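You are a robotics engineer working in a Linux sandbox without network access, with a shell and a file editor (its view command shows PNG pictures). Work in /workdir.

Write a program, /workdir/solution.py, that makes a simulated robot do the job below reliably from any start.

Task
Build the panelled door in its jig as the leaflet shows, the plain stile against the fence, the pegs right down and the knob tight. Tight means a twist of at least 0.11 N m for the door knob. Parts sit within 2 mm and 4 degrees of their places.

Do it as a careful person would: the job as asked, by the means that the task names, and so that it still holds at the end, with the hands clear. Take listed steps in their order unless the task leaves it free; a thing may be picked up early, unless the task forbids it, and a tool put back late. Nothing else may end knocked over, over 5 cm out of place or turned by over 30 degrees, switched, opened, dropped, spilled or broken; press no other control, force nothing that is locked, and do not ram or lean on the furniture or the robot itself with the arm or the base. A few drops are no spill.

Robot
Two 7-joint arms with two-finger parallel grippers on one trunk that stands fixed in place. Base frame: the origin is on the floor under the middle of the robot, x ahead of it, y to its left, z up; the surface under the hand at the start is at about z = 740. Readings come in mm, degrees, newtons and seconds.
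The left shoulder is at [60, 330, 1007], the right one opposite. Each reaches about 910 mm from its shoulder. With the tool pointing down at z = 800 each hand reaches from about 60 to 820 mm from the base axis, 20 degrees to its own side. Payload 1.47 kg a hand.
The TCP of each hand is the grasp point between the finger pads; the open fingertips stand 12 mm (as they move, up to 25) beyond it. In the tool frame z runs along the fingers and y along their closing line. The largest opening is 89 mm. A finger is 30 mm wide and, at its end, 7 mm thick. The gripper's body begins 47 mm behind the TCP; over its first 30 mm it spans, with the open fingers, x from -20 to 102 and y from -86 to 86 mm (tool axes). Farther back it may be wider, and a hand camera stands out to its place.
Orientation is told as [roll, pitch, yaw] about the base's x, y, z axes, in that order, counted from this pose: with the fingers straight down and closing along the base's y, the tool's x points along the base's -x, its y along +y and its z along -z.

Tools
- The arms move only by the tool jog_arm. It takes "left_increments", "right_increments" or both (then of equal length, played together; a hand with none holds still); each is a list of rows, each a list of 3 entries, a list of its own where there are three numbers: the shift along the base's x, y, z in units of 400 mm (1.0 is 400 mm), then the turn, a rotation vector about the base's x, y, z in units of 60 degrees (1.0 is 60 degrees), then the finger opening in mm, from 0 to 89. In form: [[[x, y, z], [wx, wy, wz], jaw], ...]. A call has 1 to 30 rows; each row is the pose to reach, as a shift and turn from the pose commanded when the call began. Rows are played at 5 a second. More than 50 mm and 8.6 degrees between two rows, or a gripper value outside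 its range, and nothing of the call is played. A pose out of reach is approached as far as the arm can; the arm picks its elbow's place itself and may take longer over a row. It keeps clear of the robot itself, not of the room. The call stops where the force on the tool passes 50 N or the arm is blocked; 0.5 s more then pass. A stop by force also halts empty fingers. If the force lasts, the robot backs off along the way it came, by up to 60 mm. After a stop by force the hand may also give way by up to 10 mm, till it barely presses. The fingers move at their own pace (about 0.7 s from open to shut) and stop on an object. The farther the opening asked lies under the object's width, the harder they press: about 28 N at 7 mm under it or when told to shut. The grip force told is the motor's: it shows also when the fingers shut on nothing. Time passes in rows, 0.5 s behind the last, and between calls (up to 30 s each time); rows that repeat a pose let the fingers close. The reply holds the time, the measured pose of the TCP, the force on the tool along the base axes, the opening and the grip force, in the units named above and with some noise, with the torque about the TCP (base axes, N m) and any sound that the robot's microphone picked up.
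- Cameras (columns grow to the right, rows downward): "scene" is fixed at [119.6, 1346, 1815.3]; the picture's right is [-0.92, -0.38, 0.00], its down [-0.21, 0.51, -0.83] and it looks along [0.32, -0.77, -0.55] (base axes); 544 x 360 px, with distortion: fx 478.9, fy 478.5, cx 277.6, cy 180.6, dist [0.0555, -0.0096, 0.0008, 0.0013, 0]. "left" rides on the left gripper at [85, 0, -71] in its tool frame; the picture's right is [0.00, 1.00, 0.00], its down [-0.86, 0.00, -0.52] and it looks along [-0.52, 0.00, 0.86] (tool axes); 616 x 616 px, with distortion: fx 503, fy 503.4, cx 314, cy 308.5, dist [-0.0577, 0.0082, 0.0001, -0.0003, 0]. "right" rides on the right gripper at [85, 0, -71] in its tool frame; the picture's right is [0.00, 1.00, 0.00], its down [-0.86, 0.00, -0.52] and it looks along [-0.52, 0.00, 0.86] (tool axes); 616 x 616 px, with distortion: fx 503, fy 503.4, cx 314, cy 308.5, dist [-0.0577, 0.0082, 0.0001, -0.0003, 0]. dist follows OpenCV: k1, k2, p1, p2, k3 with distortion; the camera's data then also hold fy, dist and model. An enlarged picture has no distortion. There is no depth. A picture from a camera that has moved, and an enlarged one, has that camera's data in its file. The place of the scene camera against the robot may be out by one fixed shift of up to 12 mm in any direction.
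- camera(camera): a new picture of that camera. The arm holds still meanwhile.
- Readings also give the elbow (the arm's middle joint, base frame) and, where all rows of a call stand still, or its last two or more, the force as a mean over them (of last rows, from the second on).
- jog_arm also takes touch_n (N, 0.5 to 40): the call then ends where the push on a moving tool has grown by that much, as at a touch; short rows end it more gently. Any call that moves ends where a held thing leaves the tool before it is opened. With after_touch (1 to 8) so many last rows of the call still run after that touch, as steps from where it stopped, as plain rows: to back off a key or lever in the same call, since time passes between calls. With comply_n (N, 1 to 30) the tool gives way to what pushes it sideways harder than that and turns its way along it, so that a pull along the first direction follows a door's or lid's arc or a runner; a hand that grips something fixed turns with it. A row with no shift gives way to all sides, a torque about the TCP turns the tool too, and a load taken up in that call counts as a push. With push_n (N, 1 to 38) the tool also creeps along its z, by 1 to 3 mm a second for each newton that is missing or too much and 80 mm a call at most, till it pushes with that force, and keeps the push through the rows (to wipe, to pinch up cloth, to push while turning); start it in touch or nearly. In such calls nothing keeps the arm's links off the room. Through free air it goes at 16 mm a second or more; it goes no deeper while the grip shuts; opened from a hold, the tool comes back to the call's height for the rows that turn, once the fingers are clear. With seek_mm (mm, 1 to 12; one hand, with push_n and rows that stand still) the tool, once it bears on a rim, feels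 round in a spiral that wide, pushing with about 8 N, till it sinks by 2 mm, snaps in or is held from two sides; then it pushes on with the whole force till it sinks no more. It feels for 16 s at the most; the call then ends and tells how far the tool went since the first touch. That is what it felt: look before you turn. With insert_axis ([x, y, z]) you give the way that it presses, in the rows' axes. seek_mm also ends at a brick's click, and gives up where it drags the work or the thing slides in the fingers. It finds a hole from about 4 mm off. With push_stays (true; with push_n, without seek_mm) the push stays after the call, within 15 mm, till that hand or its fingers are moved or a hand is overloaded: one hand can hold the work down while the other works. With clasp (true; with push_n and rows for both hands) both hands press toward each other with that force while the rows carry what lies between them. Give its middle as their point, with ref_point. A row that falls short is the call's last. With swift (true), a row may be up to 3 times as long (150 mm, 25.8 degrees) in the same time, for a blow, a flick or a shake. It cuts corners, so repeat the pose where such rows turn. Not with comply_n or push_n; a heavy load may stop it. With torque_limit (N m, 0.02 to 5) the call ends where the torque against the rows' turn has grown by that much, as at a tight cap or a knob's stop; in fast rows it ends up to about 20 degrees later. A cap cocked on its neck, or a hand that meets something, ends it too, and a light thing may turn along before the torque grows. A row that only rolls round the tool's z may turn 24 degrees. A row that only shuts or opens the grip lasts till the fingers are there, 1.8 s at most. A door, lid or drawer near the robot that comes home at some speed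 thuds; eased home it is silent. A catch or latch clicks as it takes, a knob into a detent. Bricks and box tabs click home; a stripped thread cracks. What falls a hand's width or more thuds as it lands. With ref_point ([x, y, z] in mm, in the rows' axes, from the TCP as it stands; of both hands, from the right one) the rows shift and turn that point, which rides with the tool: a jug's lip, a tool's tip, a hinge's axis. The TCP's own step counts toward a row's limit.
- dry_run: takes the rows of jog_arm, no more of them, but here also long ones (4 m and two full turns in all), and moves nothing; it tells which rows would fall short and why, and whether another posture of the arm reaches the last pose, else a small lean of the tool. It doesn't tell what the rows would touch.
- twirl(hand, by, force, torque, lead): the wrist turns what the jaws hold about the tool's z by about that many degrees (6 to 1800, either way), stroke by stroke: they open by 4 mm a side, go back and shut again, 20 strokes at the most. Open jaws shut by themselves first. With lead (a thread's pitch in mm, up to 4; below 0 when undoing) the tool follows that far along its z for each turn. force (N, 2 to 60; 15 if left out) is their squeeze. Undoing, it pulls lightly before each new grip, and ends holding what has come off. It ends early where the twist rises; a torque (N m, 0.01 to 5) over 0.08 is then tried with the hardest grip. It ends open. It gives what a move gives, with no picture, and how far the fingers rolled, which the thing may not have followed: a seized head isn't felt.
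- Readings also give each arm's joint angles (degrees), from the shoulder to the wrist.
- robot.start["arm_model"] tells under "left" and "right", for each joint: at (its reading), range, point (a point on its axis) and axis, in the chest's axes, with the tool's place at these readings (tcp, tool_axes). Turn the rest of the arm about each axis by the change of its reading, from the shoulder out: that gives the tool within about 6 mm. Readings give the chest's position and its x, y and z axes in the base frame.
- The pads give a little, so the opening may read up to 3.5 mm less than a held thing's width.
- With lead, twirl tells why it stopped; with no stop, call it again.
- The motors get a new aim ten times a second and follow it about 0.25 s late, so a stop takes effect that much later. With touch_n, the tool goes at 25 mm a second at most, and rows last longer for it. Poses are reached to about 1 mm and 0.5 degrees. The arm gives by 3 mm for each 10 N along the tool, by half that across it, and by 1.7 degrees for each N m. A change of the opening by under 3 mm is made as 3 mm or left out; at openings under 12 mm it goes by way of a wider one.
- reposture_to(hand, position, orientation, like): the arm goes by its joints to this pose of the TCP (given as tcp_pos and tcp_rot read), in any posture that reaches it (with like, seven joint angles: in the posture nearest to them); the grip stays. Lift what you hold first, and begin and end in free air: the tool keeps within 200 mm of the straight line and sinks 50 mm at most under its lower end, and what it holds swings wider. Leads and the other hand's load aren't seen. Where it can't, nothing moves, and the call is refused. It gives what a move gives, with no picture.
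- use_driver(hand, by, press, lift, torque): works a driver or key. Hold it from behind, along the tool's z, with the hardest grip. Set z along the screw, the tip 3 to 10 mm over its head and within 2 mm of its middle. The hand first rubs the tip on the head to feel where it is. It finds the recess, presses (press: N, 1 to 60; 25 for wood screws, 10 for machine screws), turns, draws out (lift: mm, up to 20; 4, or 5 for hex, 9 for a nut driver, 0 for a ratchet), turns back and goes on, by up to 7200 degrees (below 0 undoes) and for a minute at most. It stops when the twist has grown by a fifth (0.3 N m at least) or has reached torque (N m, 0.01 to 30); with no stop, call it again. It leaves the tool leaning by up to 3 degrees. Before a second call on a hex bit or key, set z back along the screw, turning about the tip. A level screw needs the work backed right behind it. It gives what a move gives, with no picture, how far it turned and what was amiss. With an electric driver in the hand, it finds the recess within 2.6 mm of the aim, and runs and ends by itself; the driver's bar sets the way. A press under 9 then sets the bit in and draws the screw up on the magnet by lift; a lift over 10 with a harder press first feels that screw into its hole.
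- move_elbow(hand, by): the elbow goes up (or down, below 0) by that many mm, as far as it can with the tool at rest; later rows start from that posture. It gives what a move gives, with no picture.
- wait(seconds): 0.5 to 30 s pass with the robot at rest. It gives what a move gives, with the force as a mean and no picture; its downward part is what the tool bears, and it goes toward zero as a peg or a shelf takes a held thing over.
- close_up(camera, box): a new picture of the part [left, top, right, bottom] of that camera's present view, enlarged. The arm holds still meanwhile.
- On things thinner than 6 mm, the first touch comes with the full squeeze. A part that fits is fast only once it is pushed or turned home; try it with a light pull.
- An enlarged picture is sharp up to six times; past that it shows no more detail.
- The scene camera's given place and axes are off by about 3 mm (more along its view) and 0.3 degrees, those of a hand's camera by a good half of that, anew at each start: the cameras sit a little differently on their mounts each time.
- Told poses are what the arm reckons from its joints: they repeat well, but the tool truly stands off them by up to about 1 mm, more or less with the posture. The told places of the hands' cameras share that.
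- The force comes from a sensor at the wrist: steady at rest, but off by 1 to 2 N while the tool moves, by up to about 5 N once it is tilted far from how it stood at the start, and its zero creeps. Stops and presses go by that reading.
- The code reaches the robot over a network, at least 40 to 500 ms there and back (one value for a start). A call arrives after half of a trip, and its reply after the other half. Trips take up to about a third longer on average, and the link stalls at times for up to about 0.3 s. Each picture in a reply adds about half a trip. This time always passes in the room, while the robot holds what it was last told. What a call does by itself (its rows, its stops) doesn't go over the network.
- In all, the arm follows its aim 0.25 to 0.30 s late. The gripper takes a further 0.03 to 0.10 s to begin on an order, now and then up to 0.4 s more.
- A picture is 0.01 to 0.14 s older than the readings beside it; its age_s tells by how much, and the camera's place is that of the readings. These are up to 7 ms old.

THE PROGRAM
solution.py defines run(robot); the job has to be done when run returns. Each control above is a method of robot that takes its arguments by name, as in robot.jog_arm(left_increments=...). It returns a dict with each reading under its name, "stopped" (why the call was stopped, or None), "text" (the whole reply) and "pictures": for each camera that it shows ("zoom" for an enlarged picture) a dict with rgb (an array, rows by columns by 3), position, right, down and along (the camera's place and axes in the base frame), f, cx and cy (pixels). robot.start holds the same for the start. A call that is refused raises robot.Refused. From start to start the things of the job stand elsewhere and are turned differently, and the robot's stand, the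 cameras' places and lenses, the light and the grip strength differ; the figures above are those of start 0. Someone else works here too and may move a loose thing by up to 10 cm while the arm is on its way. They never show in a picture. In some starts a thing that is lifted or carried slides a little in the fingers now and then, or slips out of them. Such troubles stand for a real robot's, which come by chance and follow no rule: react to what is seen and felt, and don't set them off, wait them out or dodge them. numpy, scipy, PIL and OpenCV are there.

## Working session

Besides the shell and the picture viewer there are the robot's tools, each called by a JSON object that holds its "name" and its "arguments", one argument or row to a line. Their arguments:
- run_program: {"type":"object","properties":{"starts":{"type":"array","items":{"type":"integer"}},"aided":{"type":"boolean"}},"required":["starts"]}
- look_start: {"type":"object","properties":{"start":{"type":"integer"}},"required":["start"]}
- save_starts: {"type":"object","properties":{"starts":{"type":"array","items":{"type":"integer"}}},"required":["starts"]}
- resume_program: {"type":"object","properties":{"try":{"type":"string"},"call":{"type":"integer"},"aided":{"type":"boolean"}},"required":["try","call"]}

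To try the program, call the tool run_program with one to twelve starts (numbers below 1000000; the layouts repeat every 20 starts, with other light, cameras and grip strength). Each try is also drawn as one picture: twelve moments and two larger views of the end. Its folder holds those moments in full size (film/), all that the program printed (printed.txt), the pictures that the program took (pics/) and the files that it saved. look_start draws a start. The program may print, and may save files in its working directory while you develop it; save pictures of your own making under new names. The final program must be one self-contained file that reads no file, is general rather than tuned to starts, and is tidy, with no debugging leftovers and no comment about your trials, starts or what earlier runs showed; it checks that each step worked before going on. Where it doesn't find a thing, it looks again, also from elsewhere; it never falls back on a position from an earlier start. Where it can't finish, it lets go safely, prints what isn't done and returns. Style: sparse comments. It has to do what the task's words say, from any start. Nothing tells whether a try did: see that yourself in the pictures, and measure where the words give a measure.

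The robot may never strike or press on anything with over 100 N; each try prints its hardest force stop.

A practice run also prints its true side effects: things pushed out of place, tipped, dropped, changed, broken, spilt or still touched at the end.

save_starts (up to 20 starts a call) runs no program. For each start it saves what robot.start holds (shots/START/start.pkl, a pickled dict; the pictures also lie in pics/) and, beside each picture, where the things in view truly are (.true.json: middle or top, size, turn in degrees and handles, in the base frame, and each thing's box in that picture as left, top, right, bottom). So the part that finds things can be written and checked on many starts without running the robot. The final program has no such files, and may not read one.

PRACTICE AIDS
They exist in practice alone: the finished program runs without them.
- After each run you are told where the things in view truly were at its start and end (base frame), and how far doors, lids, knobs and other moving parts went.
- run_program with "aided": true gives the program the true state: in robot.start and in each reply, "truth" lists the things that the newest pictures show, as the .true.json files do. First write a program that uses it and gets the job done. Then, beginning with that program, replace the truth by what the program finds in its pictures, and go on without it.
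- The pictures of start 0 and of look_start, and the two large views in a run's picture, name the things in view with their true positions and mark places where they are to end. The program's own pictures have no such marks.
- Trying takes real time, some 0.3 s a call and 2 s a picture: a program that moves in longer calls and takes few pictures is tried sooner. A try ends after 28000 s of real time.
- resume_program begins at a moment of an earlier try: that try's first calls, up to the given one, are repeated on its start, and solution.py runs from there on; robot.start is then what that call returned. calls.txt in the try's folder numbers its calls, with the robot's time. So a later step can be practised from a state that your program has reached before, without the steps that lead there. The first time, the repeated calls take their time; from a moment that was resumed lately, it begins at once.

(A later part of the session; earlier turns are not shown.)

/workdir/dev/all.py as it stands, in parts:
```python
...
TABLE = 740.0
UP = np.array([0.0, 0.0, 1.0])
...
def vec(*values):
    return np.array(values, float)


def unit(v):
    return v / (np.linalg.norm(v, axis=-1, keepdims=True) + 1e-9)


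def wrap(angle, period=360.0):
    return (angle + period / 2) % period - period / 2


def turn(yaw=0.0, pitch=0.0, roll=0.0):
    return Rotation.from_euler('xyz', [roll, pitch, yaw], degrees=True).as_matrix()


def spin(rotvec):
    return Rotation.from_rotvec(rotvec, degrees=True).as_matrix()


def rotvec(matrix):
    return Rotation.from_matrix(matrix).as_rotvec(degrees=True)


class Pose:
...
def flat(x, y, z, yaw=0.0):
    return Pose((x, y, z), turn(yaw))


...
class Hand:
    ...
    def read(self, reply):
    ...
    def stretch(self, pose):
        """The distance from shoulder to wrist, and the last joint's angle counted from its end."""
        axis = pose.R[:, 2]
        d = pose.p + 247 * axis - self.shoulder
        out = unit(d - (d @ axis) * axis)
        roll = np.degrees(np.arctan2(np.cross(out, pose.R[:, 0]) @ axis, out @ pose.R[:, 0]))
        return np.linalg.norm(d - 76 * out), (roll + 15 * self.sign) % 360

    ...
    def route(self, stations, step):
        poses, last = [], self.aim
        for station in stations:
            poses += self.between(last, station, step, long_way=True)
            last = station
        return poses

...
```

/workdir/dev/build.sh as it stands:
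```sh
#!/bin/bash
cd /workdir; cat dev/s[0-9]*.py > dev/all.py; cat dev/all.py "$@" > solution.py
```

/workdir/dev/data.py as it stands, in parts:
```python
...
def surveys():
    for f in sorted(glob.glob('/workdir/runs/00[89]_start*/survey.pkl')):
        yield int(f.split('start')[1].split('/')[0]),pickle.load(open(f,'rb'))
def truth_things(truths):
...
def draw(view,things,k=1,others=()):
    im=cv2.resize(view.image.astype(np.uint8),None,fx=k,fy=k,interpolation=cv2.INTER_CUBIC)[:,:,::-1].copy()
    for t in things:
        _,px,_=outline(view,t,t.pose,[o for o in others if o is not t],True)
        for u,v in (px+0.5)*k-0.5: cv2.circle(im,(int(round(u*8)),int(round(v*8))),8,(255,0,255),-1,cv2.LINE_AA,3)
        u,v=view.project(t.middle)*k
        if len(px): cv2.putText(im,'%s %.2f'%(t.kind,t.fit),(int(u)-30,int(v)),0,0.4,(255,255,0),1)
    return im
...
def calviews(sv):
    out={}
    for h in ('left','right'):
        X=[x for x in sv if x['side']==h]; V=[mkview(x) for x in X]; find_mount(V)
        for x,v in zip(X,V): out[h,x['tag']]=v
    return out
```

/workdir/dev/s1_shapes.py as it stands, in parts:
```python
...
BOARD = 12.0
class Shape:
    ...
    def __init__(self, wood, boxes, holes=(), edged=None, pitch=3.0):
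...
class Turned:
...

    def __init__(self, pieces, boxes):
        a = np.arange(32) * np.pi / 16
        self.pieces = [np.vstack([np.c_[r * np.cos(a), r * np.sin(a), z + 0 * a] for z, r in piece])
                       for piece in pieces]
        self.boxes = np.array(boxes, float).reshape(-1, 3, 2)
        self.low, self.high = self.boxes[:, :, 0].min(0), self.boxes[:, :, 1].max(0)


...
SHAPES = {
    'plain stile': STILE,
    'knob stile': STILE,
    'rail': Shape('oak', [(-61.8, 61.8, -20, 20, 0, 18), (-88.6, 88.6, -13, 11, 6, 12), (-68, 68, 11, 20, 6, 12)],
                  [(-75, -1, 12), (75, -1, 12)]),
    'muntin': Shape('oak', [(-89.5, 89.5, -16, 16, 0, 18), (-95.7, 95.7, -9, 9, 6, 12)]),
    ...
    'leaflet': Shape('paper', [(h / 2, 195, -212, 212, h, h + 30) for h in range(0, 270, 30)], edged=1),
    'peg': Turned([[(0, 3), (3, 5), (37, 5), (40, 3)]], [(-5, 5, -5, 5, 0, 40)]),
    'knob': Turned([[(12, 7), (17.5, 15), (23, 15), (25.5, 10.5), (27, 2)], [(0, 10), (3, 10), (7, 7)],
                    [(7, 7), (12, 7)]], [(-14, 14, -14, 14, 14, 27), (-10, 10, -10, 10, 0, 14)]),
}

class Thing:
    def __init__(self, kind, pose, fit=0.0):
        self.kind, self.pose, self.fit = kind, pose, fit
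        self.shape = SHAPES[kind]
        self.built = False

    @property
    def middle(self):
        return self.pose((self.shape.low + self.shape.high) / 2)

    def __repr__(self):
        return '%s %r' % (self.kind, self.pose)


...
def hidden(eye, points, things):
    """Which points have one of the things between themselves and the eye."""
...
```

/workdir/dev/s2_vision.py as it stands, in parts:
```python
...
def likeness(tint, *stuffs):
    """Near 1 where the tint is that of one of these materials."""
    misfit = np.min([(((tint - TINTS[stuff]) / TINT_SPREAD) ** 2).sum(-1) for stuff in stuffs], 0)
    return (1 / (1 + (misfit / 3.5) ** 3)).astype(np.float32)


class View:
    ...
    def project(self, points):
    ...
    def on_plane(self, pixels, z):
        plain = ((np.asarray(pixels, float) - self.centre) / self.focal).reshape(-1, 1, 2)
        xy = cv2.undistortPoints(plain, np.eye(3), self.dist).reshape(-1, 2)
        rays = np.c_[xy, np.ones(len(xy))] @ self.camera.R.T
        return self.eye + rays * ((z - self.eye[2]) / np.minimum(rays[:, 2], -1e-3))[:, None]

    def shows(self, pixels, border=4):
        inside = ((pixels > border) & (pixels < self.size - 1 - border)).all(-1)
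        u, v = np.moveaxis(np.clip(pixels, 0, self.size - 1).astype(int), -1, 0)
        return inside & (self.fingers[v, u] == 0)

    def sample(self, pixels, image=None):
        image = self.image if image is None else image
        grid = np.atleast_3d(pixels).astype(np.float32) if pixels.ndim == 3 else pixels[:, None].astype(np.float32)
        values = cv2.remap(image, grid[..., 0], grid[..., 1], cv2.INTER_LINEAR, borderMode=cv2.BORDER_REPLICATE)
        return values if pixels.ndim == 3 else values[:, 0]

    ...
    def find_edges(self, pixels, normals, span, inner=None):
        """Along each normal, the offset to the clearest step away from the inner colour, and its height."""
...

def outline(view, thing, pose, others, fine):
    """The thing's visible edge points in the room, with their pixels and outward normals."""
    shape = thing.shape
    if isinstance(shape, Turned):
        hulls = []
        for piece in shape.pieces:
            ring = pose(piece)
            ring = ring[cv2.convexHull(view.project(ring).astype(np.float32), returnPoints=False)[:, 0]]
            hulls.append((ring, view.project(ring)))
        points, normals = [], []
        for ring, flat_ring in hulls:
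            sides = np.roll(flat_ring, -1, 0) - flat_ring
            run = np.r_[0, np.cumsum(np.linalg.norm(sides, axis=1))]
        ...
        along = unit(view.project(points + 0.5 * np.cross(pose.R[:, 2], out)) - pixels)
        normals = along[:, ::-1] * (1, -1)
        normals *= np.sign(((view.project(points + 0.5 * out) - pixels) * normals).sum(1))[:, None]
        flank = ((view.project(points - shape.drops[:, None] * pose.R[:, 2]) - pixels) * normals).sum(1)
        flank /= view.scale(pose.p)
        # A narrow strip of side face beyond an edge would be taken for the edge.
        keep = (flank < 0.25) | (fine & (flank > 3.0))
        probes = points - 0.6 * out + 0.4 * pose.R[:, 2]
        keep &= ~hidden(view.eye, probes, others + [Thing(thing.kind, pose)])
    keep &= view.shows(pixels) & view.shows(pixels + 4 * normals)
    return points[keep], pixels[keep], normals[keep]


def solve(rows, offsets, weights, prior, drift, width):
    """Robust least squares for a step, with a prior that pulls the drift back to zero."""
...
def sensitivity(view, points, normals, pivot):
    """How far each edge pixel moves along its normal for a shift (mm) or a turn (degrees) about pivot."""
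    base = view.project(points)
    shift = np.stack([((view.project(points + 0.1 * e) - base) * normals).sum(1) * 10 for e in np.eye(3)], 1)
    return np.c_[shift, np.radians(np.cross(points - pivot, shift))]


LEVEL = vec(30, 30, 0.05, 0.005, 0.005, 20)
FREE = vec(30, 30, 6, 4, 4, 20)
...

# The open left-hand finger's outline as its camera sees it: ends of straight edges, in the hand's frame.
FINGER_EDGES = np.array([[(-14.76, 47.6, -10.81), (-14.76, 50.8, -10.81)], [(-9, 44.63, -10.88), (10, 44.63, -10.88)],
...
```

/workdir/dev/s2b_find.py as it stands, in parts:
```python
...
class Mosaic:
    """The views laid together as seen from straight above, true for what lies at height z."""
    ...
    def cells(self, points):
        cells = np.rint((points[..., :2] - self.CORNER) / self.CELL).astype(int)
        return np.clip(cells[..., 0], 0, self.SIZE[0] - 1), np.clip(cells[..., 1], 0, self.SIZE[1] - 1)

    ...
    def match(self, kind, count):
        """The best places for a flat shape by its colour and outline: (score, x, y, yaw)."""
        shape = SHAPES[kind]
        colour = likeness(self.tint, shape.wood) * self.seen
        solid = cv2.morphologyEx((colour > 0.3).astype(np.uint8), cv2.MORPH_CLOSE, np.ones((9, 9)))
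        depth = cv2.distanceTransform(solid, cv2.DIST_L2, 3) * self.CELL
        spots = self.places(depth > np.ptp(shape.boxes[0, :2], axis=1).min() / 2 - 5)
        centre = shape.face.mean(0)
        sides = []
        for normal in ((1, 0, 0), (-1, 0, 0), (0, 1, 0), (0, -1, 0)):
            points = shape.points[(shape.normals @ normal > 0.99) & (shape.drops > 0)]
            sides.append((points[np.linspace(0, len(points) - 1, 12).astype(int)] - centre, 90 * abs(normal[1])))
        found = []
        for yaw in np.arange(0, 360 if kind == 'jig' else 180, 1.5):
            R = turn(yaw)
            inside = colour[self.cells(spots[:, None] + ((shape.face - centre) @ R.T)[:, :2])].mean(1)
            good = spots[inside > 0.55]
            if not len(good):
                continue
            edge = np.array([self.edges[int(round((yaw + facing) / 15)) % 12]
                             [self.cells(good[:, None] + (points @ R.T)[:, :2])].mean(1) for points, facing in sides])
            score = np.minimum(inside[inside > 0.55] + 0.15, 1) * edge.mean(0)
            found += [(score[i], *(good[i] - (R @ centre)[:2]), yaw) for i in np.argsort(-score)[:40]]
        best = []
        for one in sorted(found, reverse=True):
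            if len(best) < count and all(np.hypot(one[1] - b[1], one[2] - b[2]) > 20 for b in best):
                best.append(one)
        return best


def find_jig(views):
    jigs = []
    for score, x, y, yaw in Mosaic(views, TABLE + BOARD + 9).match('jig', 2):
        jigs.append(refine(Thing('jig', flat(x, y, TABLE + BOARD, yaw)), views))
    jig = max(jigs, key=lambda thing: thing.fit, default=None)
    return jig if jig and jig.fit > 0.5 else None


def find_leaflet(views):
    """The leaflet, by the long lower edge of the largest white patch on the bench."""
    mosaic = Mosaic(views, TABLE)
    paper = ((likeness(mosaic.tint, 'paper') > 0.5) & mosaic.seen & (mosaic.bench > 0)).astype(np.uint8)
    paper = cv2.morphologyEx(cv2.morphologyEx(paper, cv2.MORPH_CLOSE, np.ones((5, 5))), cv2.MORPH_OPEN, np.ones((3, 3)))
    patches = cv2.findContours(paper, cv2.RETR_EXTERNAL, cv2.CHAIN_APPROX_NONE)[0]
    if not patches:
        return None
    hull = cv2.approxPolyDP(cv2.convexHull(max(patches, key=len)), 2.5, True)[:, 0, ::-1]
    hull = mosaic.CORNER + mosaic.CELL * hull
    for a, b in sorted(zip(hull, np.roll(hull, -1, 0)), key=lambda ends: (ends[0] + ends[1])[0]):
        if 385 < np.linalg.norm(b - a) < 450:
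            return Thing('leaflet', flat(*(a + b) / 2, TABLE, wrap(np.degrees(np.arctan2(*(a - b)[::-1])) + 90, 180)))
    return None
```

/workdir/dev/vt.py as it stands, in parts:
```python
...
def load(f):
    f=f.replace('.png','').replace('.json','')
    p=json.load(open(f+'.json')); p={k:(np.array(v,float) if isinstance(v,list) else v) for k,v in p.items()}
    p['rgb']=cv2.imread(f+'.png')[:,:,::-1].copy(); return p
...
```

View /workdir/tmp/a.png

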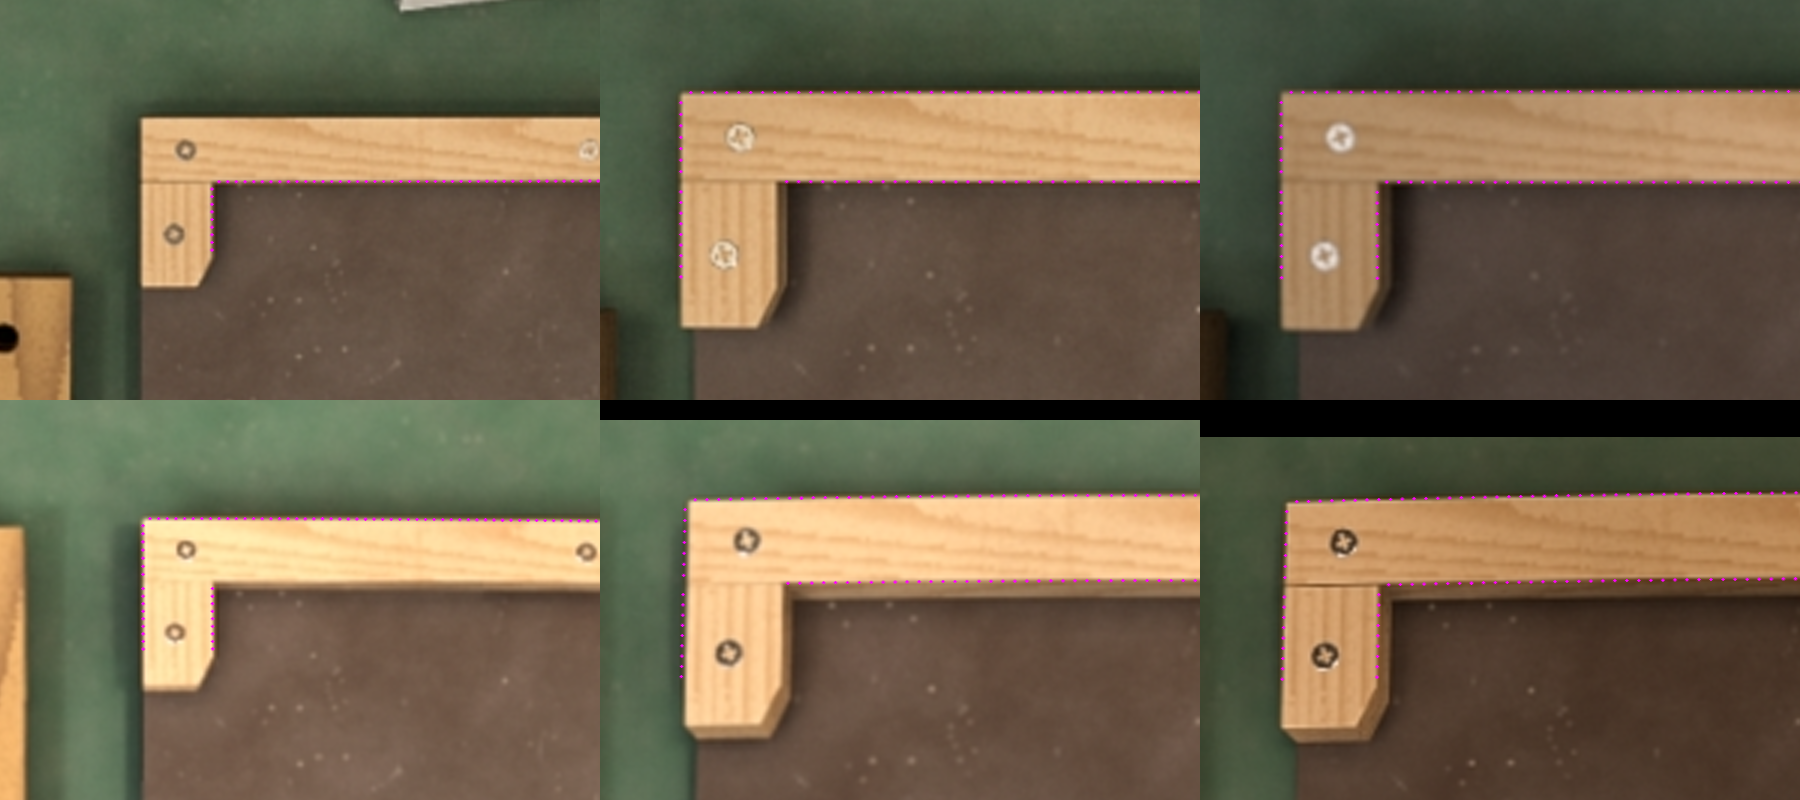

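```bash
cd /workdir; python3 - <<'E'
s=open('dev/s1_shapes.py').read()
s=s.replace('''    def __init__(self, pieces, boxes):
        a =''','''    def __init__(self, pieces, boxes, face):
        self.face = np.array(face, float)
        a =''')
s=s.replace("[(-5, 5, -5, 5, 0, 40)]),","[(-5, 5, -5, 5, 0, 40)], [(0, 0, z) for z in range(3, 39, 3)]),")
s=s.replace("(-10, 10, -10, 10, 0, 14)]),","(-10, 10, -10, 10, 0, 14)],\n                   list(itertools.product((-7, 0, 7), (-7, 0, 7), (20,)))),")
open('dev/s1_shapes.py','w').write(s)

s=open('dev/s2_vision.py').read()
i=s.index('LEVEL = vec'); j=s.index("# The open left-hand finger")
s=s[:i]+'''# How far a fit may move a thing: three shifts and three turns.
LEVEL = vec(30, 30, 0.05, 0.005, 0.005, 20)
SHIFT = vec(30, 30, 0.05, 0.005, 0.005, 0.005)
FREE = vec(30, 30, 6, 4, 4, 20)


def refine(thing, view, others=(), prior=None, spans=(5, 3, 1.6, 1.0, 1.0), frame=np.eye(3)):
    """A copy of the thing, fitted to the view's edges. Its fit is the share of its edges and colour that is there."""
    others = [t for t in others if t is not thing]
    thing = Thing(thing.kind, thing.pose)
    if prior is None:
        prior = SHIFT if isinstance(thing.shape, Turned) and abs(thing.pose.R[2, 2]) > 0.9 else LEVEL
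    drift = np.zeros(6)
    for span in spans:
        points, pixels, normals = outline(view, thing, others, span < 1.5)
        if len(points) < 8:
            return thing
        pivot, scale = thing.middle, view.scale(points.mean(0))
        inner = np.median(view.sample(pixels - 0.7 * (min(span, 4) * scale + 2) * normals), 0)
        offsets, contrast = view.find_edges(pixels, normals, max(span * scale, 1.5), inner)
        rows = sensitivity(view, points, normals, pivot) / scale
        rows, offsets = np.c_[rows[:, :3] @ frame, rows[:, 3:] @ frame], offsets / scale
        weights, width = np.clip((contrast - 0.015) / 0.05, 0, 1), max(0.25, 0.4 / scale)
        step = solve(rows, offsets, weights * 0.2 / width ** 2, prior, drift, width + max(span - 1.2, 0) / 3)
        drift += step
        R = spin(frame @ step[3:])
        thing.pose = Pose(pivot + frame @ step[:3] + R @ (thing.pose.p - pivot), R @ thing.pose.R)
    found = (weights > 0.15) & (np.abs(offsets - rows @ step) < 2.2 * width)
    face = thing.pose(thing.shape.face)
    face = face[in_sight(view, face, others)]
    if len(face):
        colour = likeness(view.sample(view.project(face), view.tint), thing.shape.wood).mean()
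        thing.fit = found.mean() * min(1.0, colour + 0.25)
    return thing


def in_sight(view, points, things=()):
    return view.shows(view.project(points)) & ~hidden(view.eye, points + 0.4 * UP, things)


def share_in_view(view, thing):
    shape = thing.shape
    return in_sight(view, thing.pose(shape.face if isinstance(shape, Turned) else shape.points)).mean()


'''+s[j:]
s=s.replace("def outline(view, thing, pose, others, fine):","def outline(view, thing, others, fine):").replace("    shape = thing.shape\n    if isinstance(shape, Turned):\n        hulls","    shape, pose = thing.shape, thing.pose\n    if isinstance(shape, Turned):\n        hulls").replace("others + [Thing(thing.kind, pose)]","others + [thing]")
open('dev/s2_vision.py','w').write(s)

s=open('dev/s2b_find.py').read()
s=s.replace("""            inside = colour[self.cells(spots[:, None] + ((shape.face - centre) @ R.T)[:, :2])].mean(1)
            good = spots[inside > 0.55]
""","""            face = ((shape.face - centre) @ R.T)[:, :2]
            good = spots[solid[self.cells(spots + face[0])] + solid[self.cells(spots + face[-1])]
                         + solid[self.cells(spots + 0.5 * (face[0] + face[-1]))] > 2]
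            inside = colour[self.cells(good[:, None] + face)].mean(1)
            good = good[inside > 0.55]
""").replace("""solid[self.cells(spots + face[0])] + solid[self.cells(spots + face[-1])]
                         + solid[self.cells(spots + 0.5 * (face[0] + face[-1]))] > 2]""","""sum(solid[self.cells(spots + corner)] for corner in face[[0, 2, -3, -1]]) > 2]""")
i=s.index('def find_jig'); j=s.index('def find_leaflet')
s=s[:i]+'''def best_view(views, thing):
    return max(views, key=lambda view: share_in_view(view, thing) - np.linalg.norm(view.eye - thing.middle) / 2000)


def find_jig(views):
    for _, x, y, yaw in Mosaic(views, TABLE + BOARD + 9).match('jig', 2):
        jig = Thing('jig', flat(x, y, TABLE + BOARD, yaw))
        jig = refine(jig, best_view(views, jig))
        if jig.fit > 0.6:
            return jig
    return None


'''+s[j:]+'''

def support(things, points):
    """The height of what a thing lying at these points would rest on."""
    heights = [TABLE]
    for thing in things:
        if isinstance(thing.shape, Shape) and thing.kind != 'leaflet':
            local = thing.pose.local(points)[:, None, :2]
            boxes = thing.shape.boxes
            under = ((boxes[:, :2, 0] < local) & (local < boxes[:, :2, 1])).all(-1).any(0)
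            heights += list(thing.pose.p[2] + boxes[under, 2, 1])
    return max(heights)


def overlap(a, b):
    """The share of a's face that lies within b."""
    points = b.pose.local(a.pose(a.shape.face))
    return ((points > b.shape.low - (1, 1, 3)) & (points < b.shape.high + (1, 1, 3))).all(1).mean()


def has_stud(view, stile):
    around = stile.pose([(x, 2 + y, z) for x in (-1.5, 0, 1.5) for y in (-1.5, 0, 1.5) for z in (23, 26, 29)])
    tint = view.sample(view.project(around), view.tint)
    wood = np.median(view.sample(view.project(stile.pose(stile.shape.face)), view.tint), 0)
    return np.percentile((tint - wood) @ (-1, 0, 1), 75) > 0.2


def find_flat(views, kinds, known):
    """The flat things of these kinds that the views show, apart from the known ones, best first."""
    mosaic = Mosaic(views, TABLE + 18)
    found = []
    for kind in {'plain stile' if 'stile' in kind else kind for kind in kinds}:
        for score, x, y, yaw in mosaic.match(kind, 6):
            if score < 0.6:
                continue
            guess = Thing(kind, flat(x, y, TABLE + 18 - SHAPES[kind].high[2], yaw))
            view = best_view(views, guess)
            # What lies higher or lower than the mosaic's plane shows off its place there.
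            top = guess.shape.face[0, 2]
            pixel = view.project(vec(x, y, mosaic.z))
            under = {support(known, guess.pose(guess.shape.face)), support(known, guess.pose.p[None]), TABLE}
            tries = [refine(Thing(kind, flat(*view.on_plane(pixel, z + top)[0, :2], z, yaw + half)), view)
                     for z in under for half in ((0, 180) if guess.shape.holes else (0,))]
            thing = max(tries, key=lambda t: t.fit)
            if kind == 'plain stile' and has_stud(view, thing):
                thing.kind = 'knob stile'
            thing.fit *= score
            found.append(thing)
    return best_apart([t for t in found if t.kind in kinds], known)


def best_apart(found, known):
    kept = []
    for thing in sorted(found, key=lambda t: -t.fit):
        if thing.fit > 0.45 and all(overlap(thing, other) < 0.5 for other in kept + known if other.kind in PARTS):
            kept.append(thing)
    return kept


def rack_holes(things):
    return [flat(*rack.pose(vec(x, 0, 4))) for rack in things if rack.kind == 'rack' for x in (-60, -20, 20, 60)]


def find_turned(views, kinds, known):
    """Pegs and knob, standing or lying: dark patches that keep their place and outline in every view."""
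    guesses = [Thing('peg', pose) for pose in rack_holes(known)]
    bench = Mosaic(views, TABLE)
    for view in views:
        mask = cv2.morphologyEx((likeness(view.tint, 'walnut') > 0.6).astype(np.uint8), cv2.MORPH_OPEN, np.ones((3, 3)))
        for patch in cv2.findContours(mask * (1 - view.fingers), cv2.RETR_EXTERNAL, cv2.CHAIN_APPROX_NONE)[0]:
            spots = view.on_plane(patch[:, 0], TABLE + 15)
            centre, size, _ = box = cv2.minAreaRect(spots[:, :2].astype(np.float32))
            if not (5 < min(size) < 42 and max(size) < 60 and bench.bench[bench.cells(vec(*centre))]):
                continue
            pixel = view.project(vec(*centre, TABLE + 15))
            floor = support(known, vec(*centre, TABLE)[None])
            heading = box[2] + (90 if size[1] > size[0] else 0)
            for kind, height, R in [('peg', 20, np.eye(3)), ('peg', 5, turn(heading, 90)), ('knob', 13.5, np.eye(3))]:
                if (kind == 'knob') == (min(size) > 19) and (height > 5 or max(size) > 30):
                    middle = view.on_plane(pixel, floor + height)[0]
                    guesses.append(Thing(kind, Pose(middle - R[:, 2] * SHAPES[kind].high[2] / 2, R)))
    found = []
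    for guess in guesses:
        shown = sorted((view for view in views if share_in_view(view, guess) > 0.99),
                       key=lambda view: np.linalg.norm(view.eye - guess.middle))
        if guess.kind in kinds and shown:
            fits = [refine(guess, view, known, spans=(4, 2, 1, 1)) for view in shown[:3]]
            thing = fits[0]
            thing.fit = np.mean([t.fit * (np.linalg.norm(t.middle - thing.middle) < 6) for t in fits])
            found.append(thing)
    return best_apart(found, [t for t in known if isinstance(t.shape, Turned)])
'''
open('dev/s2b_find.py','w').write(s)
s=open('dev/s1_shapes.py').read()
s=s.replace("\n\nclass Thing:","PARTS = {'plain stile': 1, 'rail': 2, 'panel': 2, 'muntin': 1, 'knob stile': 1, 'peg': 4, 'knob': 1}\n\n\nclass Thing:")
open('dev/s1_shapes.py','w').write(s)
s=open('dev/data.py').read()
s=s.replace("outline(view,t,t.pose,","outline(view,t,")
open('dev/data.py','w').write(s)
E
dev/build.sh; cat > tmp/t.py <<'E'
from data import *
import time
for n,sv in surveys():
    V=calviews(sv); vs=[V[s,t] for s in ('left','right') for t in ('outer','inner')]
    t0=time.time(); j=find_jig(vs); t1=time.time()
    F=find_flat(vs,['plain stile','knob stile','rail','muntin','panel','rack'],[j]); t2=time.time()
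    R=find_turned(vs,['peg','knob'],[j]+F); t3=time.time()
    print(n,j,round(j.fit,2),'%.1f %.1f %.1fs'%(t1-t0,t2-t1,t3-t2))
    T=truth_things([x['truth'] for x in sv]); used=set()
    for f in F+R:
        c=[t for t in T if t.kind==f.kind and np.linalg.norm(t.middle-f.middle)<8]
        if c:
            t=c[0]; used.add(id(t)); dy=wrap(f.pose.yaw-t.pose.yaw,360 if f.kind in('rail','plain stile','knob stile') else 180) if f.kind not in('peg','knob') else f.pose.tilt-t.pose.tilt
            print('  %s %.2f %.1f/%.0f;'%(f.kind[:7],f.fit,np.linalg.norm(t.middle-f.middle),dy),end='')
        else: print('  [%s %.2f]'%(f if f.kind!='rack' else 'rack',f.fit),end='')
    print('\n   MISSING',[t for t in T if id(t) not in used])
E
dev/py tmp/t.py
```

```text
0 jig (752.3, 0.1, 752.0 | yaw 0.0, tilt 0.0) 1.0 1.9 2.4 2.2s
  panel 1.00 1.4/-0;  panel 1.00 1.9/0;  plain s 1.00 1.3/0;  [rack 0.99]  knob st 0.99 0.7/0;  rail 0.90 0.7/0;  muntin 0.88 1.1/-0;  rail 0.79 1.2/-0;  [rack 0.52]  peg 1.00 1.3/0;  peg 0.97 1.2/0;  peg 0.97 1.4/0;  peg 0.84 1.3/0;  knob 0.83 0.9/0;
   MISSING []
21 jig (601.4, -99.6, 752.0 | yaw 0.0, tilt 0.0) 1.0 1.8 2.6 2.0s
  panel 1.00 1.4/0;  panel 1.00 1.5/-0;  plain s 1.00 0.8/-0;  knob st 0.98 2.3/0;  [rack 0.96]  muntin 0.91 1.8/0;  rail 0.88 1.0/0;  rail 0.77 2.2/-0;  peg 0.99 1.2/0;  peg 0.78 0.8/0;  peg 0.74 0.7/0;  peg 0.73 0.8/0;  knob 0.69 1.2/0;
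   MISSING []
22 jig (702.5, 51.8, 752.0 | yaw 0.0, tilt 0.0) 1.0 2.0 2.5 2.1s
  knob st 1.00 0.4/-0;  panel 1.00 1.5/0;  plain s 1.00 1.4/-0;  panel 0.99 1.1/-0;  [rack 0.98]  muntin 0.95 0.7/0;  rail 0.85 1.2/-0;  rail 0.79 0.7/0;  peg 1.00 0.9/0;  peg 1.00 0.7/0;  peg 1.00 0.6/0;  peg 0.97 0.8/0;  knob 0.74 1.1/0;
   MISSING []
23 jig (552.0, 1.2, 752.0 | yaw 0.1, tilt 0.0) 1.0 1.2 2.4 2.2s
  panel 1.00 0.1/-0;  knob st 0.99 1.9/1;  [rack 0.99]  muntin 0.96 1.4/-0;  panel 0.96 1.2/0;  rail 0.90 0.3/0;  rail 0.88 1.6/-0;  plain s 0.74 0.8/0;  knob 0.92 1.2/0;  peg 0.78 0.7/0;  peg 0.76 0.2/0;
   MISSING [peg (269.0, 364.0, 740.0 | yaw -128.0, tilt 0.0), peg (381.0, 277.0, 740.0 | yaw 4.0, tilt 0.0)]
26 jig (602.9, 2.6, 752.0 | yaw 0.2, tilt 0.0) 1.0 1.7 2.6 1.9s
  knob st 1.00 2.3/0;  panel 1.00 1.3/-0;  plain s 1.00 0.7/0;  panel 0.99 1.4/0;  [rack 0.98]  muntin 0.96 1.6/-0;  rail 0.88 1.2/0;  rail 0.87 2.6/-0;  peg 1.00 1.4/0;  peg 0.96 1.3/0;  peg 0.90 1.8/0;  knob 0.78 1.9/0;  peg 0.78 1.6/0;
   MISSING []
27 jig (603.5, 48.9, 752.0 | yaw -0.2, tilt 0.0) 1.0 1.6 1.7 1.5s
  panel 1.00 0.9/0;  panel 1.00 0.1/-1;  knob st 1.00 0.6/-0;  [rack 0.99]  plain s 0.98 1.1/-0;  muntin 0.95 1.4/0;  rail 0.87 0.7/-0;  rail 0.83 1.2/0;  [rack 0.56]  peg 1.00 0.7/0;  peg 1.00 0.8/0;  peg 0.97 0.8/0;  peg 0.96 1.0/0;  knob 0.55 2.6/0;
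   MISSING []
30 jig (754.0, -51.4, 752.0 | yaw -0.1, tilt 0.0) 1.0 2.0 2.8 3.7s
  panel 1.00 0.4/-0;  panel 1.00 1.1/0;  [rack 0.98]  knob st 0.97 1.2/-0;  muntin 0.96 0.1/-0;  plain s 0.90 0.4/-0;  rail 0.82 0.6/-0;  rail 0.76 1.5/-0;  peg 1.00 0.3/0;  peg 0.98 0.5/0;  knob 0.80 0.5/0;  peg 0.72 0.5/0;  peg 0.65 0.3/0;
   MISSING []
31 jig (702.3, 49.5, 752.0 | yaw -0.1, tilt 0.0) 1.0 1.7 2.6 2.4s
  plain s 1.00 0.3/-0;  [rack 1.00]  knob st 1.00 1.6/-0;  panel 1.00 1.1/0;  muntin 0.95 0.6/-1;  panel 0.94 1.5/-0;  rail 0.90 0.3/0;  rail 0.81 1.2/0;  peg 1.00 1.0/0;  peg 0.97 1.2/0;  peg 0.93 1.2/0;  peg 0.93 1.1/0;  knob 0.59 2.1/0;
   MISSING []
32 jig (651.1, 97.9, 752.0 | yaw -0.1, tilt 0.0) 1.0 1.8 2.5 1.8s
  plain s 1.00 2.6/0;  panel 1.00 2.0/-0;  panel 1.00 2.2/1;  [rack 0.99]  knob st 0.99 2.9/0;  muntin 0.95 2.9/1;  rail 0.91 3.7/0;  rail 0.87 2.3/0;  peg 1.00 2.3/0;  peg 0.95 2.1/0;  peg 0.86 2.1/0;  peg 0.83 1.7/0;  knob 0.56 3.2/0;
   MISSING []
34 jig (602.6, 99.4, 752.0 | yaw 0.1, tilt 0.0) 1.0 2.2 2.7 2.1s
  panel 1.00 1.0/0;  knob st 1.00 1.3/-0;  panel 0.99 0.6/-0;  plain s 0.99 1.3/0;  [rack 0.98]  muntin 0.95 1.1/0;  rail 0.90 0.9/-0;  rail 0.85 1.0/0;  peg 0.95 0.8/0;  peg 0.93 0.8/0;  peg 0.87 0.7/0;  peg 0.82 0.8/0;
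   MISSING [knob (340.0, -276.0, 740.0 | yaw 7.0, tilt 0.0)]
36 jig (604.0, -0.3, 752.0 | yaw -0.1, tilt 0.0) 1.0 2.1 2.7 2.1s
  knob st 1.00 1.2/0;  plain s 1.00 1.8/0;  panel 0.99 2.4/0;  panel 0.99 1.1/-0;  [rack 0.98]  muntin 0.95 0.9/0;  rail 0.91 1.3/-0;  rail 0.87 1.2/-0;  peg 0.87 1.8/0;  peg 0.86 3.0/0;  peg 0.85 2.7/0;  peg 0.76 2.9/0;
   MISSING [knob (334.0, -219.0, 740.0 | yaw -114.0, tilt 0.0)]
37 jig (753.7, 0.2, 752.0 | yaw 0.1, tilt 0.0) 1.0 1.8 2.2 2.2s
  knob st 1.00 0.6/-0;  [rack 1.00]  panel 1.00 0.3/-0;  plain s 0.96 2.2/0;  panel 0.96 3.6/0;  muntin 0.91 0.2/-0;  rail 0.90 2.2/0;  rail 0.88 0.9/0;  peg 1.00 2.2/0;  peg 0.95 1.7/0;  peg 0.92 2.1/0;  peg 0.91 1.6/0;  knob 0.72 0.8/0;
   MISSING []
39 jig (653.8, 50.2, 752.0 | yaw -0.0, tilt 0.0) 1.0 1.7 1.6 1.4s
  plain s 1.00 0.7/-0;  knob st 1.00 1.2/-0;  panel 0.99 1.2/-0;  [rack 0.98]  panel 0.96 0.8/0;  muntin 0.96 0.4/0;  rail 0.85 0.9/-0;  rail 0.83 1.3/0;  peg 0.98 1.1/0;  peg 0.94 0.8/-0;  peg 0.92 1.0/0;  knob 0.65 3.2/0;  peg 0.59 2.5/0;
   MISSING []
```

```bash
cd /workdir; cat > tmp/t.py <<'E'
from data import *
import json
np.set_printoptions(precision=0)
d=pickle.load(open('shots/0/start.pkl','rb')); print(d.keys())
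for n in range(20):
    tr={}
    for f in glob.glob('shots/%d/pics/*.true.json'%n):
        d=json.load(open(f)); d=d if isinstance(d,list) else d.get('things',d)
        for t in d: tr[t['name'],tuple(t['centre'])]=t
    P=np.array([k[1] for k in tr if k[0]!='leaflet'])
    print(n,len(P),P.min(0)[:2],P.max(0)[:2],[(k[0][-5:],int(k[1][0]),int(k[1][1])) for k in tr if 'door knob' in k[0]])
E
dev/py tmp/t.py; ls runs/004_start8/pics runs/005_start8/pics | grep png | tr '\n' ' '
```

```text
dict_keys(['stopped', 'text', 't', 'left_tcp_pos', 'left_tcp_rot', 'left_contact_force', 'left_moment', 'left_finger_gap', 'left_gripper_force', 'left_joint angles', 'left_elbow', 'right_tcp_pos', 'right_tcp_rot', 'right_contact_force', 'right_moment', 'right_finger_gap', 'right_gripper_force', 'right_joint angles', 'right_elbow', 'chest position', 'chest axes', 'pictures', 'arm_model'])
0 12 [ 493. -523.] [813. 382.] [(' knob', 493, -260)]
1 12 [ 320. -574.] [568. 383.] [(' knob', 320, -369)]
2 12 [ 480. -420.] [687. 537.] [(' knob', 490, -267)]
3 11 [ 330. -540.] [558. 413.] [(' knob', 339, -350)]
4 12 [ 375. -535.] [631. 422.] [(' knob', 375, -364)]
5 12 [ 319. -394.] [601. 556.] [(' knob', 319, -318)]
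6 12 [ 380. -495.] [654. 528.] [(' knob', 466, -229)]
7 12 [ 380. -455.] [625. 447.] [(' knob', 390, -195)]
8 12 [ 313. -501.] [528. 454.] [(' knob', 365, -365)]
9 12 [ 480. -384.] [774. 531.] [(' knob', 508, -302)]
10 12 [ 516. -545.] [695. 391.] [(' knob', 516, -324)]
11 12 [ 439. -420.] [790. 510.] [(' knob', 439, -287)]
12 12 [ 382. -381.] [644. 549.] [(' knob', 422, -255)]
13 12 [ 405. -458.] [659. 460.] [(' knob', 405, -192)]
14 11 [ 340. -405.] [587. 540.] [(' knob', 340, -276)]
15 12 [ 530. -384.] [783. 510.] [(' knob', 551, -206)]
16 9 [ 334. -489.] [579. 396.] [(' knob', 334, -219)]
17 12 [ 476. -497.] [793. 486.] [(' knob', 544, -358)]
18 12 [ 453. -489.] [686. 455.] [(' knob', 461, -331)]
19 11 [ 367. -467.] [671. 519.] [(' knob', 412, -160)]
000_left.png 000_right.png 000_scene.png 006_right.png 007_zoom.png 008_zoom.png 009_zoom.png 014_right.png 016_zoom.png 017_zoom.png 022_right.png 023_zoom.png 024_zoom.png 029_right.png 030_zoom.png 032_zoom.png 037_right.png 038_zoom.png 039_zoom.png 040_zoom.png 046_left.png 047_zoom.png 048_zoom.png 049_zoom.png 054_left.png 055_zoom.png 057_zoom.png 058_zoom.png 063_left.png 064_zoom.png 065_zoom.png 000_left.png 000_right.png 000_scene.png 005_right.png 006_zoom.png 008_right.png 009_zoom.png 012_right.png 013_zoom.png 015_right.png 016_zoom.png 019_right.png 020_zoom.png 022_right.png 023_zoom.png 026_right.png 027_zoom.png 029_right.png 030_zoom.png 033_right.png 034_zoom.png 036_right.png 037_zoom.png 042_left.png 044_zoom.png 046_left.png 047_zoom.png 050_left.png 051_zoom.png 
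```

```bash
cd /workdir; cat > tmp/x.py <<'E'
def run(robot):
    h=Hand(robot,'left')
    print(robot.start['arm_model']['left'])
    for p in [(330,364,780),(270,364,780),(230,364,780),(190,364,780),(270,250,780),(270,364,900),(270,364,1000),(350,364,1000),(350,480,1100),(300,100,800),(250,500,780)]:
        row=[]
        for yaw,pitch in [(180,0),(90,0),(-90,0),(180,20),(180,31)]:
            g=Pose(p,turn(yaw,pitch))
            poses=h.route([Pose((420,330,1000),g.R),g],300)
            poses=poses[2::3]+[g]
            steps=[[((q.p-h.aim.p)/400).tolist(),(rotvec(q.R@h.aim.R.T)/60).tolist(),89] for q in poses]
            try:
                r=robot.dry_run(left_increments=steps)
                row.append('%d:%s'%(h.stretch(g)[0],'X' if any('fall short' in k for k in r) else 'ok'))
                if row[-1][-1]=='X' and yaw==180 and pitch==0: print(r['text'][:400])
            except robot.Refused as e: row.append(str(e)[:80])
        print(p,row)
E
dev/build.sh tmp/x.py
```

```text
(no output)
```

{"name": "run_program", "arguments": {
  "starts": [3],
  "aided": true
}}

```text
start 3: the program ran to its end; ended at 25 s after 55 calls; force stops 0; side effects: none; picture: runs/010_start3/film.png
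truly, at the start (base frame, mm): plain stile middle [390.0, 200.0, 749.0], turned 179.0 degrees; knob stile middle [433.0, -242.0, 755.0], turned -3.0 degrees; muntin middle [473.0, -437.0, 749.0], turned 174.0 degrees; door rail middle [558.0, 302.0, 749.0], turned -103.0 degrees; door panel middle [505.0, 413.0, 748.0], turned 10.0 degrees; door rail middle [483.0, -540.0, 749.0], turned 104.0 degrees; door panel middle [485.0, -341.0, 748.0], turned 176.0 degrees; walnut peg middle [359.0, 381.0, 760.0], turned -47.0 degrees; walnut peg middle [330.0, 330.0, 764.0], turned -90.0 degrees; walnut peg middle [381.0, 277.0, 760.0], turned 4.0 degrees; door knob middle [339.0, -350.0, 754.0], turned 38.0 degrees; leaflet middle [734.0, -134.0, 873.0], turned -83.0 degrees
truly, at the end (base frame, mm): plain stile middle [390.0, 200.0, 749.0], turned 179.0 degrees; knob stile middle [433.0, -242.0, 755.0], turned -3.0 degrees; muntin middle [473.0, -437.0, 749.0], turned 174.0 degrees; door rail middle [558.0, 302.0, 749.0], turned -103.0 degrees; door panel middle [505.0, 413.0, 748.0], turned 10.0 degrees; door rail middle [483.0, -540.0, 749.0], turned 104.0 degrees; door panel middle [485.0, -341.0, 748.0], turned 176.0 degrees; walnut peg middle [359.0, 381.0, 760.0], turned -47.0 degrees; walnut peg middle [330.0, 330.0, 764.0], turned -90.0 degrees; walnut peg middle [381.0, 277.0, 760.0], turned 4.0 degrees; door knob middle [339.0, -350.0, 754.0], turned 38.0 degrees; leaflet middle [734.0, -134.0, 873.0], turned -83.0 degrees
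88.0 mm and 127.0 degrees; another posture of the arm reaches the last pose)
(330, 364, 780) ['196:X', '196:ok', '196:X', '118:X', '96:X']
left hand would fall short: row 9 (row 9: joint 2, 7 at its end (1 is at the shoulder); short by 97.0 mm and 127.0 degrees; another posture of the arm reaches the last pose)
(270, 364, 780) ['137:X', '137:ok', '137:X', '61:X', '55:X']
left hand would fall short: row 9 (row 9: joint 2, 7 at its end (1 is at the shoulder); short by 106.0 mm and 127.0 degrees; another posture of the arm reaches the last pose)
(230, 364, 780) ['99:X', '99:ok', '99:X', '27:X', '46:X']
left hand would fall short: row 9, 10 (row 9: joint 2, 7 at its end (1 is at the shoulder); short by 117.0 mm and 127.0 degrees; another posture of the arm reaches the last pose)
(190, 364, 780) ['61:X', '61:X', '61:X', '22:X', '43:X']
left hand would fall short: row 9 (row 9: joint 2, 7 at its end (1 is at the shoulder); short by 87.0 mm and 110.0 degrees; another posture of the arm reaches the last pose)
(270, 250, 780) ['149:X', '149:ok', '149:X', '77:X', '61:X']
left hand would fall short: row 9 (row 9: joint 2, 7 at its end (1 is at the shoulder); short by 61.0 mm and 115.0 degrees; another posture of the arm reaches the last pose)
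(270, 364, 900) ['195:X', '195:ok', '195:X', '115:X', '71:X']
left hand would fall short: row 9 (row 9: joint 2, 7 at its end (1 is at the shoulder); short by 41.0 mm and 94.0 degrees; another posture of the arm reaches the last pose)
(270, 364, 1000) ['276:X', '276:ok', '276:X', '208:X', '168:X']
left hand would fall short: row 9 (row 9: joint 2, 7 at its end (1 is at the shoulder); short by 23.0 mm and 104.0 degrees; another posture of the arm reaches the last pose)
(350, 364, 1000) ['322:X', '322:ok', '322:X', '241:X', '194:X']
left hand would fall short: row 9 (row 9: the arm would meet the robot's body; short by 65.0 mm and 118.0 degrees; another posture of the arm reaches the last pose)
(350, 480, 1100) ['422:X', '422:ok', '422:X', '353:X', '311:X']
left hand would fall short: row 9, 10 (row 9: joint 2, 7 at its end (1 is at the shoulder); short by 85.0 mm and 92.0 degrees; another posture of the arm reaches the last pose)
(300, 100, 800) ['259:X', '259:ok', '259:X', '203:X', '182:X']
left hand would fall short: row 9, 10 (row 9: joint 2, 7 at its end (1 is at the shoulder); short by 134.0 mm and 142.0 degrees; another posture of the arm reaches the last pose)
(250, 500, 780) ['179:X', '179:ok', '179:X', '125:X', '109:X']
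```

```bash
cd /workdir; cat > tmp/x.py <<'E'
def run(robot):
    h=Hand(robot,'left')
    for p in [(330,364,780),(270,364,780),(230,364,780),(270,250,780),(270,364,900),(270,364,1000),(350,364,1000),(300,100,800),(250,500,780)]:
        row=[]
        for yaw,pitch in [(180,0),(90,0),(-90,0),(180,20),(180,31),(90,31),(-90,31),(40,31)]:
            g=Pose(p,turn(yaw,pitch))
            poses=h.route([Pose((420,330,1000),g.R),g],300)
            poses=poses[1::2]+[g]
            steps=[[((q.p-h.aim.p)/400).tolist(),(rotvec(q.R@h.aim.R.T)/60).tolist(),89] for q in poses]
            try:
                r=robot.dry_run(left_increments=steps)
                row.append('%d/%d:%s'%(*h.stretch(g),'X' if any('fall short' in k for k in r) else 'ok'))
                if row[-1][-1]=='X': row[-1]+=r['text'].split(':')[2][:22]
            except robot.Refused as e: row.append(str(e)[:80])
        print(p,' '.join(row))
E
dev/build.sh tmp/x.py
```

```text
(no output)
```

{"name": "run_program", "arguments": {
  "starts": [3]
}}

```text
start 3: the program ran to its end; ended at 33 s after 72 calls; force stops 0; side effects: none; picture: runs/011_start3/film.png
truly, at the start (base frame, mm): plain stile middle [390.0, 200.0, 749.0], turned 179.0 degrees; knob stile middle [433.0, -242.0, 755.0], turned -3.0 degrees; muntin middle [473.0, -437.0, 749.0], turned 174.0 degrees; door rail middle [558.0, 302.0, 749.0], turned -103.0 degrees; door panel middle [505.0, 413.0, 748.0], turned 10.0 degrees; door rail middle [483.0, -540.0, 749.0], turned 104.0 degrees; door panel middle [485.0, -341.0, 748.0], turned 176.0 degrees; walnut peg middle [359.0, 381.0, 760.0], turned -47.0 degrees; walnut peg middle [330.0, 330.0, 764.0], turned -90.0 degrees; walnut peg middle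 [381.0, 277.0, 760.0], turned 4.0 degrees; door knob middle [339.0, -350.0, 754.0], turned 38.0 degrees; leaflet middle [734.0, -134.0, 873.0], turned -83.0 degrees
truly, at the end (base frame, mm): plain stile middle [390.0, 200.0, 749.0], turned 179.0 degrees; knob stile middle [433.0, -242.0, 755.0], turned -3.0 degrees; muntin middle [473.0, -437.0, 749.0], turned 174.0 degrees; door rail middle [558.0, 302.0, 749.0], turned -103.0 degrees; door panel middle [505.0, 413.0, 748.0], turned 10.0 degrees; door rail middle [483.0, -540.0, 749.0], turned 104.0 degrees; door panel middle [485.0, -341.0, 748.0], turned 176.0 degrees; walnut peg middle [359.0, 381.0, 760.0], turned -47.0 degrees; walnut peg middle [330.0, 330.0, 764.0], turned -90.0 degrees; walnut peg middle [381.0, 277.0, 760.0], turned 4.0 degrees; door knob middle [339.0, -350.0, 754.0], turned 38.0 degrees; leaflet middle [734.0, -134.0, 873.0], turned -83.0 degrees
(330, 364, 780) 196/187:X joint 2, 7 at its end 196/97:ok 196/277:X the arm would meet th 118/184:X joint 2, 7 at its end 96/178:X joint 7 at its end (1 241/76:ok 210/302:X the arm would meet th 318/40:ok
(270, 364, 780) 137/185:X joint 2, 7 at its end 137/95:ok 137/275:X the arm would meet th 61/179:X joint 2, 7 at its end 55/166:X joint 2, 7 at its end 192/70:ok 155/307:X the arm would meet th 262/36:ok
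(230, 364, 780) 99/183:X joint 2, 7 at its end 99/93:ok 99/273:X the arm would meet th 27/172:X joint 2, 7 at its end 46/145:X joint 2, 7 at its end 163/64:ok 120/312:X the arm would meet th 226/33:ok
(270, 250, 780) 149/215:X joint 2, 7 at its end 149/125:ok 149/305:X the arm would meet th 77/228:X joint 2, 7 at its end 61/246:X joint 2, 7 at its end 139/92:ok 224/326:X the arm would meet th 238/57:ok
(270, 364, 900) 195/185:X joint 2, 7 at its end 195/95:ok 195/275:X the arm would meet th 115/183:X joint 2, 7 at its end 71/179:X joint 2, 7 at its end 228/83:ok 193/292:X the arm would meet th 297/42:ok
(270, 364, 1000) 276/185:X joint 2, 7 at its end 276/95:ok 276/275:X the arm would meet th 208/185:X the arm would meet th 168/184:X the arm would meet th 292/96:ok 261/278:X the arm would meet th 355/49:ok
(350, 364, 1000) 322/188:X joint 2, 7 at its end 322/98:ok 322/278:X the arm would meet th 241/187:X the arm would meet th 194/187:X the arm would meet th 336/98:ok 310/279:X the arm would meet th 413/51:ok
(300, 100, 800) 259/238:X joint 2, 7 at its end 259/148:ok 259/328:X the arm would meet th 203/251:X joint 2, 7 at its end 182/261:X joint 2, 7 at its end 186/125:ok 363/336:X the arm would meet th 295/82:ok
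(250, 500, 780) 179/153:X joint 2, 7 at its end 179/63:ok 179/243:X the arm would meet th 125/135:X joint 2, 7 at its end 109/120:X joint 2, 7 at its end 284/50:ok 121/276:X the arm would meet th 317/13:ok
```

```bash
cd /workdir; python3 - <<'E'
s=open('tmp/x.py').read()
s=s.replace("""            steps=[[((q.p-h.aim.p)/400).tolist(),(rotvec(q.R@h.aim.R.T)/60).tolist(),89] for q in poses]
""","""            steps=[];last=np.zeros(3)
            for q in poses:
                r=rotvec(q.R@h.aim.R.T); r=min((r,r-360*unit(r)),key=lambda v:np.linalg.norm(v-last)); last=r
                steps.append([((q.p-h.aim.p)/400).tolist(),(r/60).tolist(),89])
""")
open('tmp/x.py','w').write(s)
E
dev/build.sh tmp/x.py
```

```text
(no output)
```

{"name": "run_program", "arguments": {
  "starts": [3],
  "aided": true
}}

```text
start 3: the program ran to its end; ended at 33 s after 72 calls; force stops 0; side effects: none; picture: runs/012_start3/film.png
truly, at the start (base frame, mm): plain stile middle [390.0, 200.0, 749.0], turned 179.0 degrees; knob stile middle [433.0, -242.0, 755.0], turned -3.0 degrees; muntin middle [473.0, -437.0, 749.0], turned 174.0 degrees; door rail middle [558.0, 302.0, 749.0], turned -103.0 degrees; door panel middle [505.0, 413.0, 748.0], turned 10.0 degrees; door rail middle [483.0, -540.0, 749.0], turned 104.0 degrees; door panel middle [485.0, -341.0, 748.0], turned 176.0 degrees; walnut peg middle [359.0, 381.0, 760.0], turned -47.0 degrees; walnut peg middle [330.0, 330.0, 764.0], turned -90.0 degrees; walnut peg middle [381.0, 277.0, 760.0], turned 4.0 degrees; door knob middle [339.0, -350.0, 754.0], turned 38.0 degrees; leaflet middle [734.0, -134.0, 873.0], turned -83.0 degrees
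truly, at the end (base frame, mm): plain stile middle [390.0, 200.0, 749.0], turned 179.0 degrees; knob stile middle [433.0, -242.0, 755.0], turned -3.0 degrees; muntin middle [473.0, -437.0, 749.0], turned 174.0 degrees; door rail middle [558.0, 302.0, 749.0], turned -103.0 degrees; door panel middle [505.0, 413.0, 748.0], turned 10.0 degrees; door rail middle [483.0, -540.0, 749.0], turned 104.0 degrees; door panel middle [485.0, -341.0, 748.0], turned 176.0 degrees; walnut peg middle [359.0, 381.0, 760.0], turned -47.0 degrees; walnut peg middle [330.0, 330.0, 764.0], turned -90.0 degrees; walnut peg middle [381.0, 277.0, 760.0], turned 4.0 degrees; door knob middle [339.0, -350.0, 754.0], turned 38.0 degrees; leaflet middle [734.0, -134.0, 873.0], turned -83.0 degrees
(330, 364, 780) 196/187:ok 196/97:ok 196/277:ok 118/184:ok 96/178:ok 241/76:ok 210/302:ok 318/40:ok
(270, 364, 780) 137/185:ok 137/95:ok 137/275:ok 61/179:X joint 4 at its end (1 55/166:X joint 4 at its end (1 192/70:ok 155/307:ok 262/36:ok
(230, 364, 780) 99/183:ok 99/93:ok 99/273:ok 27/172:X joint 2, 4 at its end 46/145:X joint 2, 4 at its end 163/64:ok 120/312:ok 226/33:ok
(270, 250, 780) 149/215:ok 149/125:ok 149/305:ok 77/228:X joint 4 at its end (1 61/246:X joint 4 at its end (1 139/92:ok 224/326:ok 238/57:ok
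(270, 364, 900) 195/185:ok 195/95:ok 195/275:ok 115/183:ok 71/179:X joint 2, 4 at its end 228/83:ok 193/292:ok 297/42:ok
(270, 364, 1000) 276/185:ok 276/95:ok 276/275:ok 208/185:ok 168/184:ok 292/96:ok 261/278:ok 355/49:ok
(350, 364, 1000) 322/188:ok 322/98:ok 322/278:ok 241/187:ok 194/187:ok 336/98:ok 310/279:ok 413/51:ok
(300, 100, 800) 259/238:ok 259/148:ok 259/328:ok 203/251:ok 182/261:ok 186/125:ok 363/336:ok 295/82:ok
(250, 500, 780) 179/153:ok 179/63:ok 179/243:ok 125/135:ok 109/120:X joint 4 at its end (1 284/50:ok 121/276:ok 317/13:ok
```

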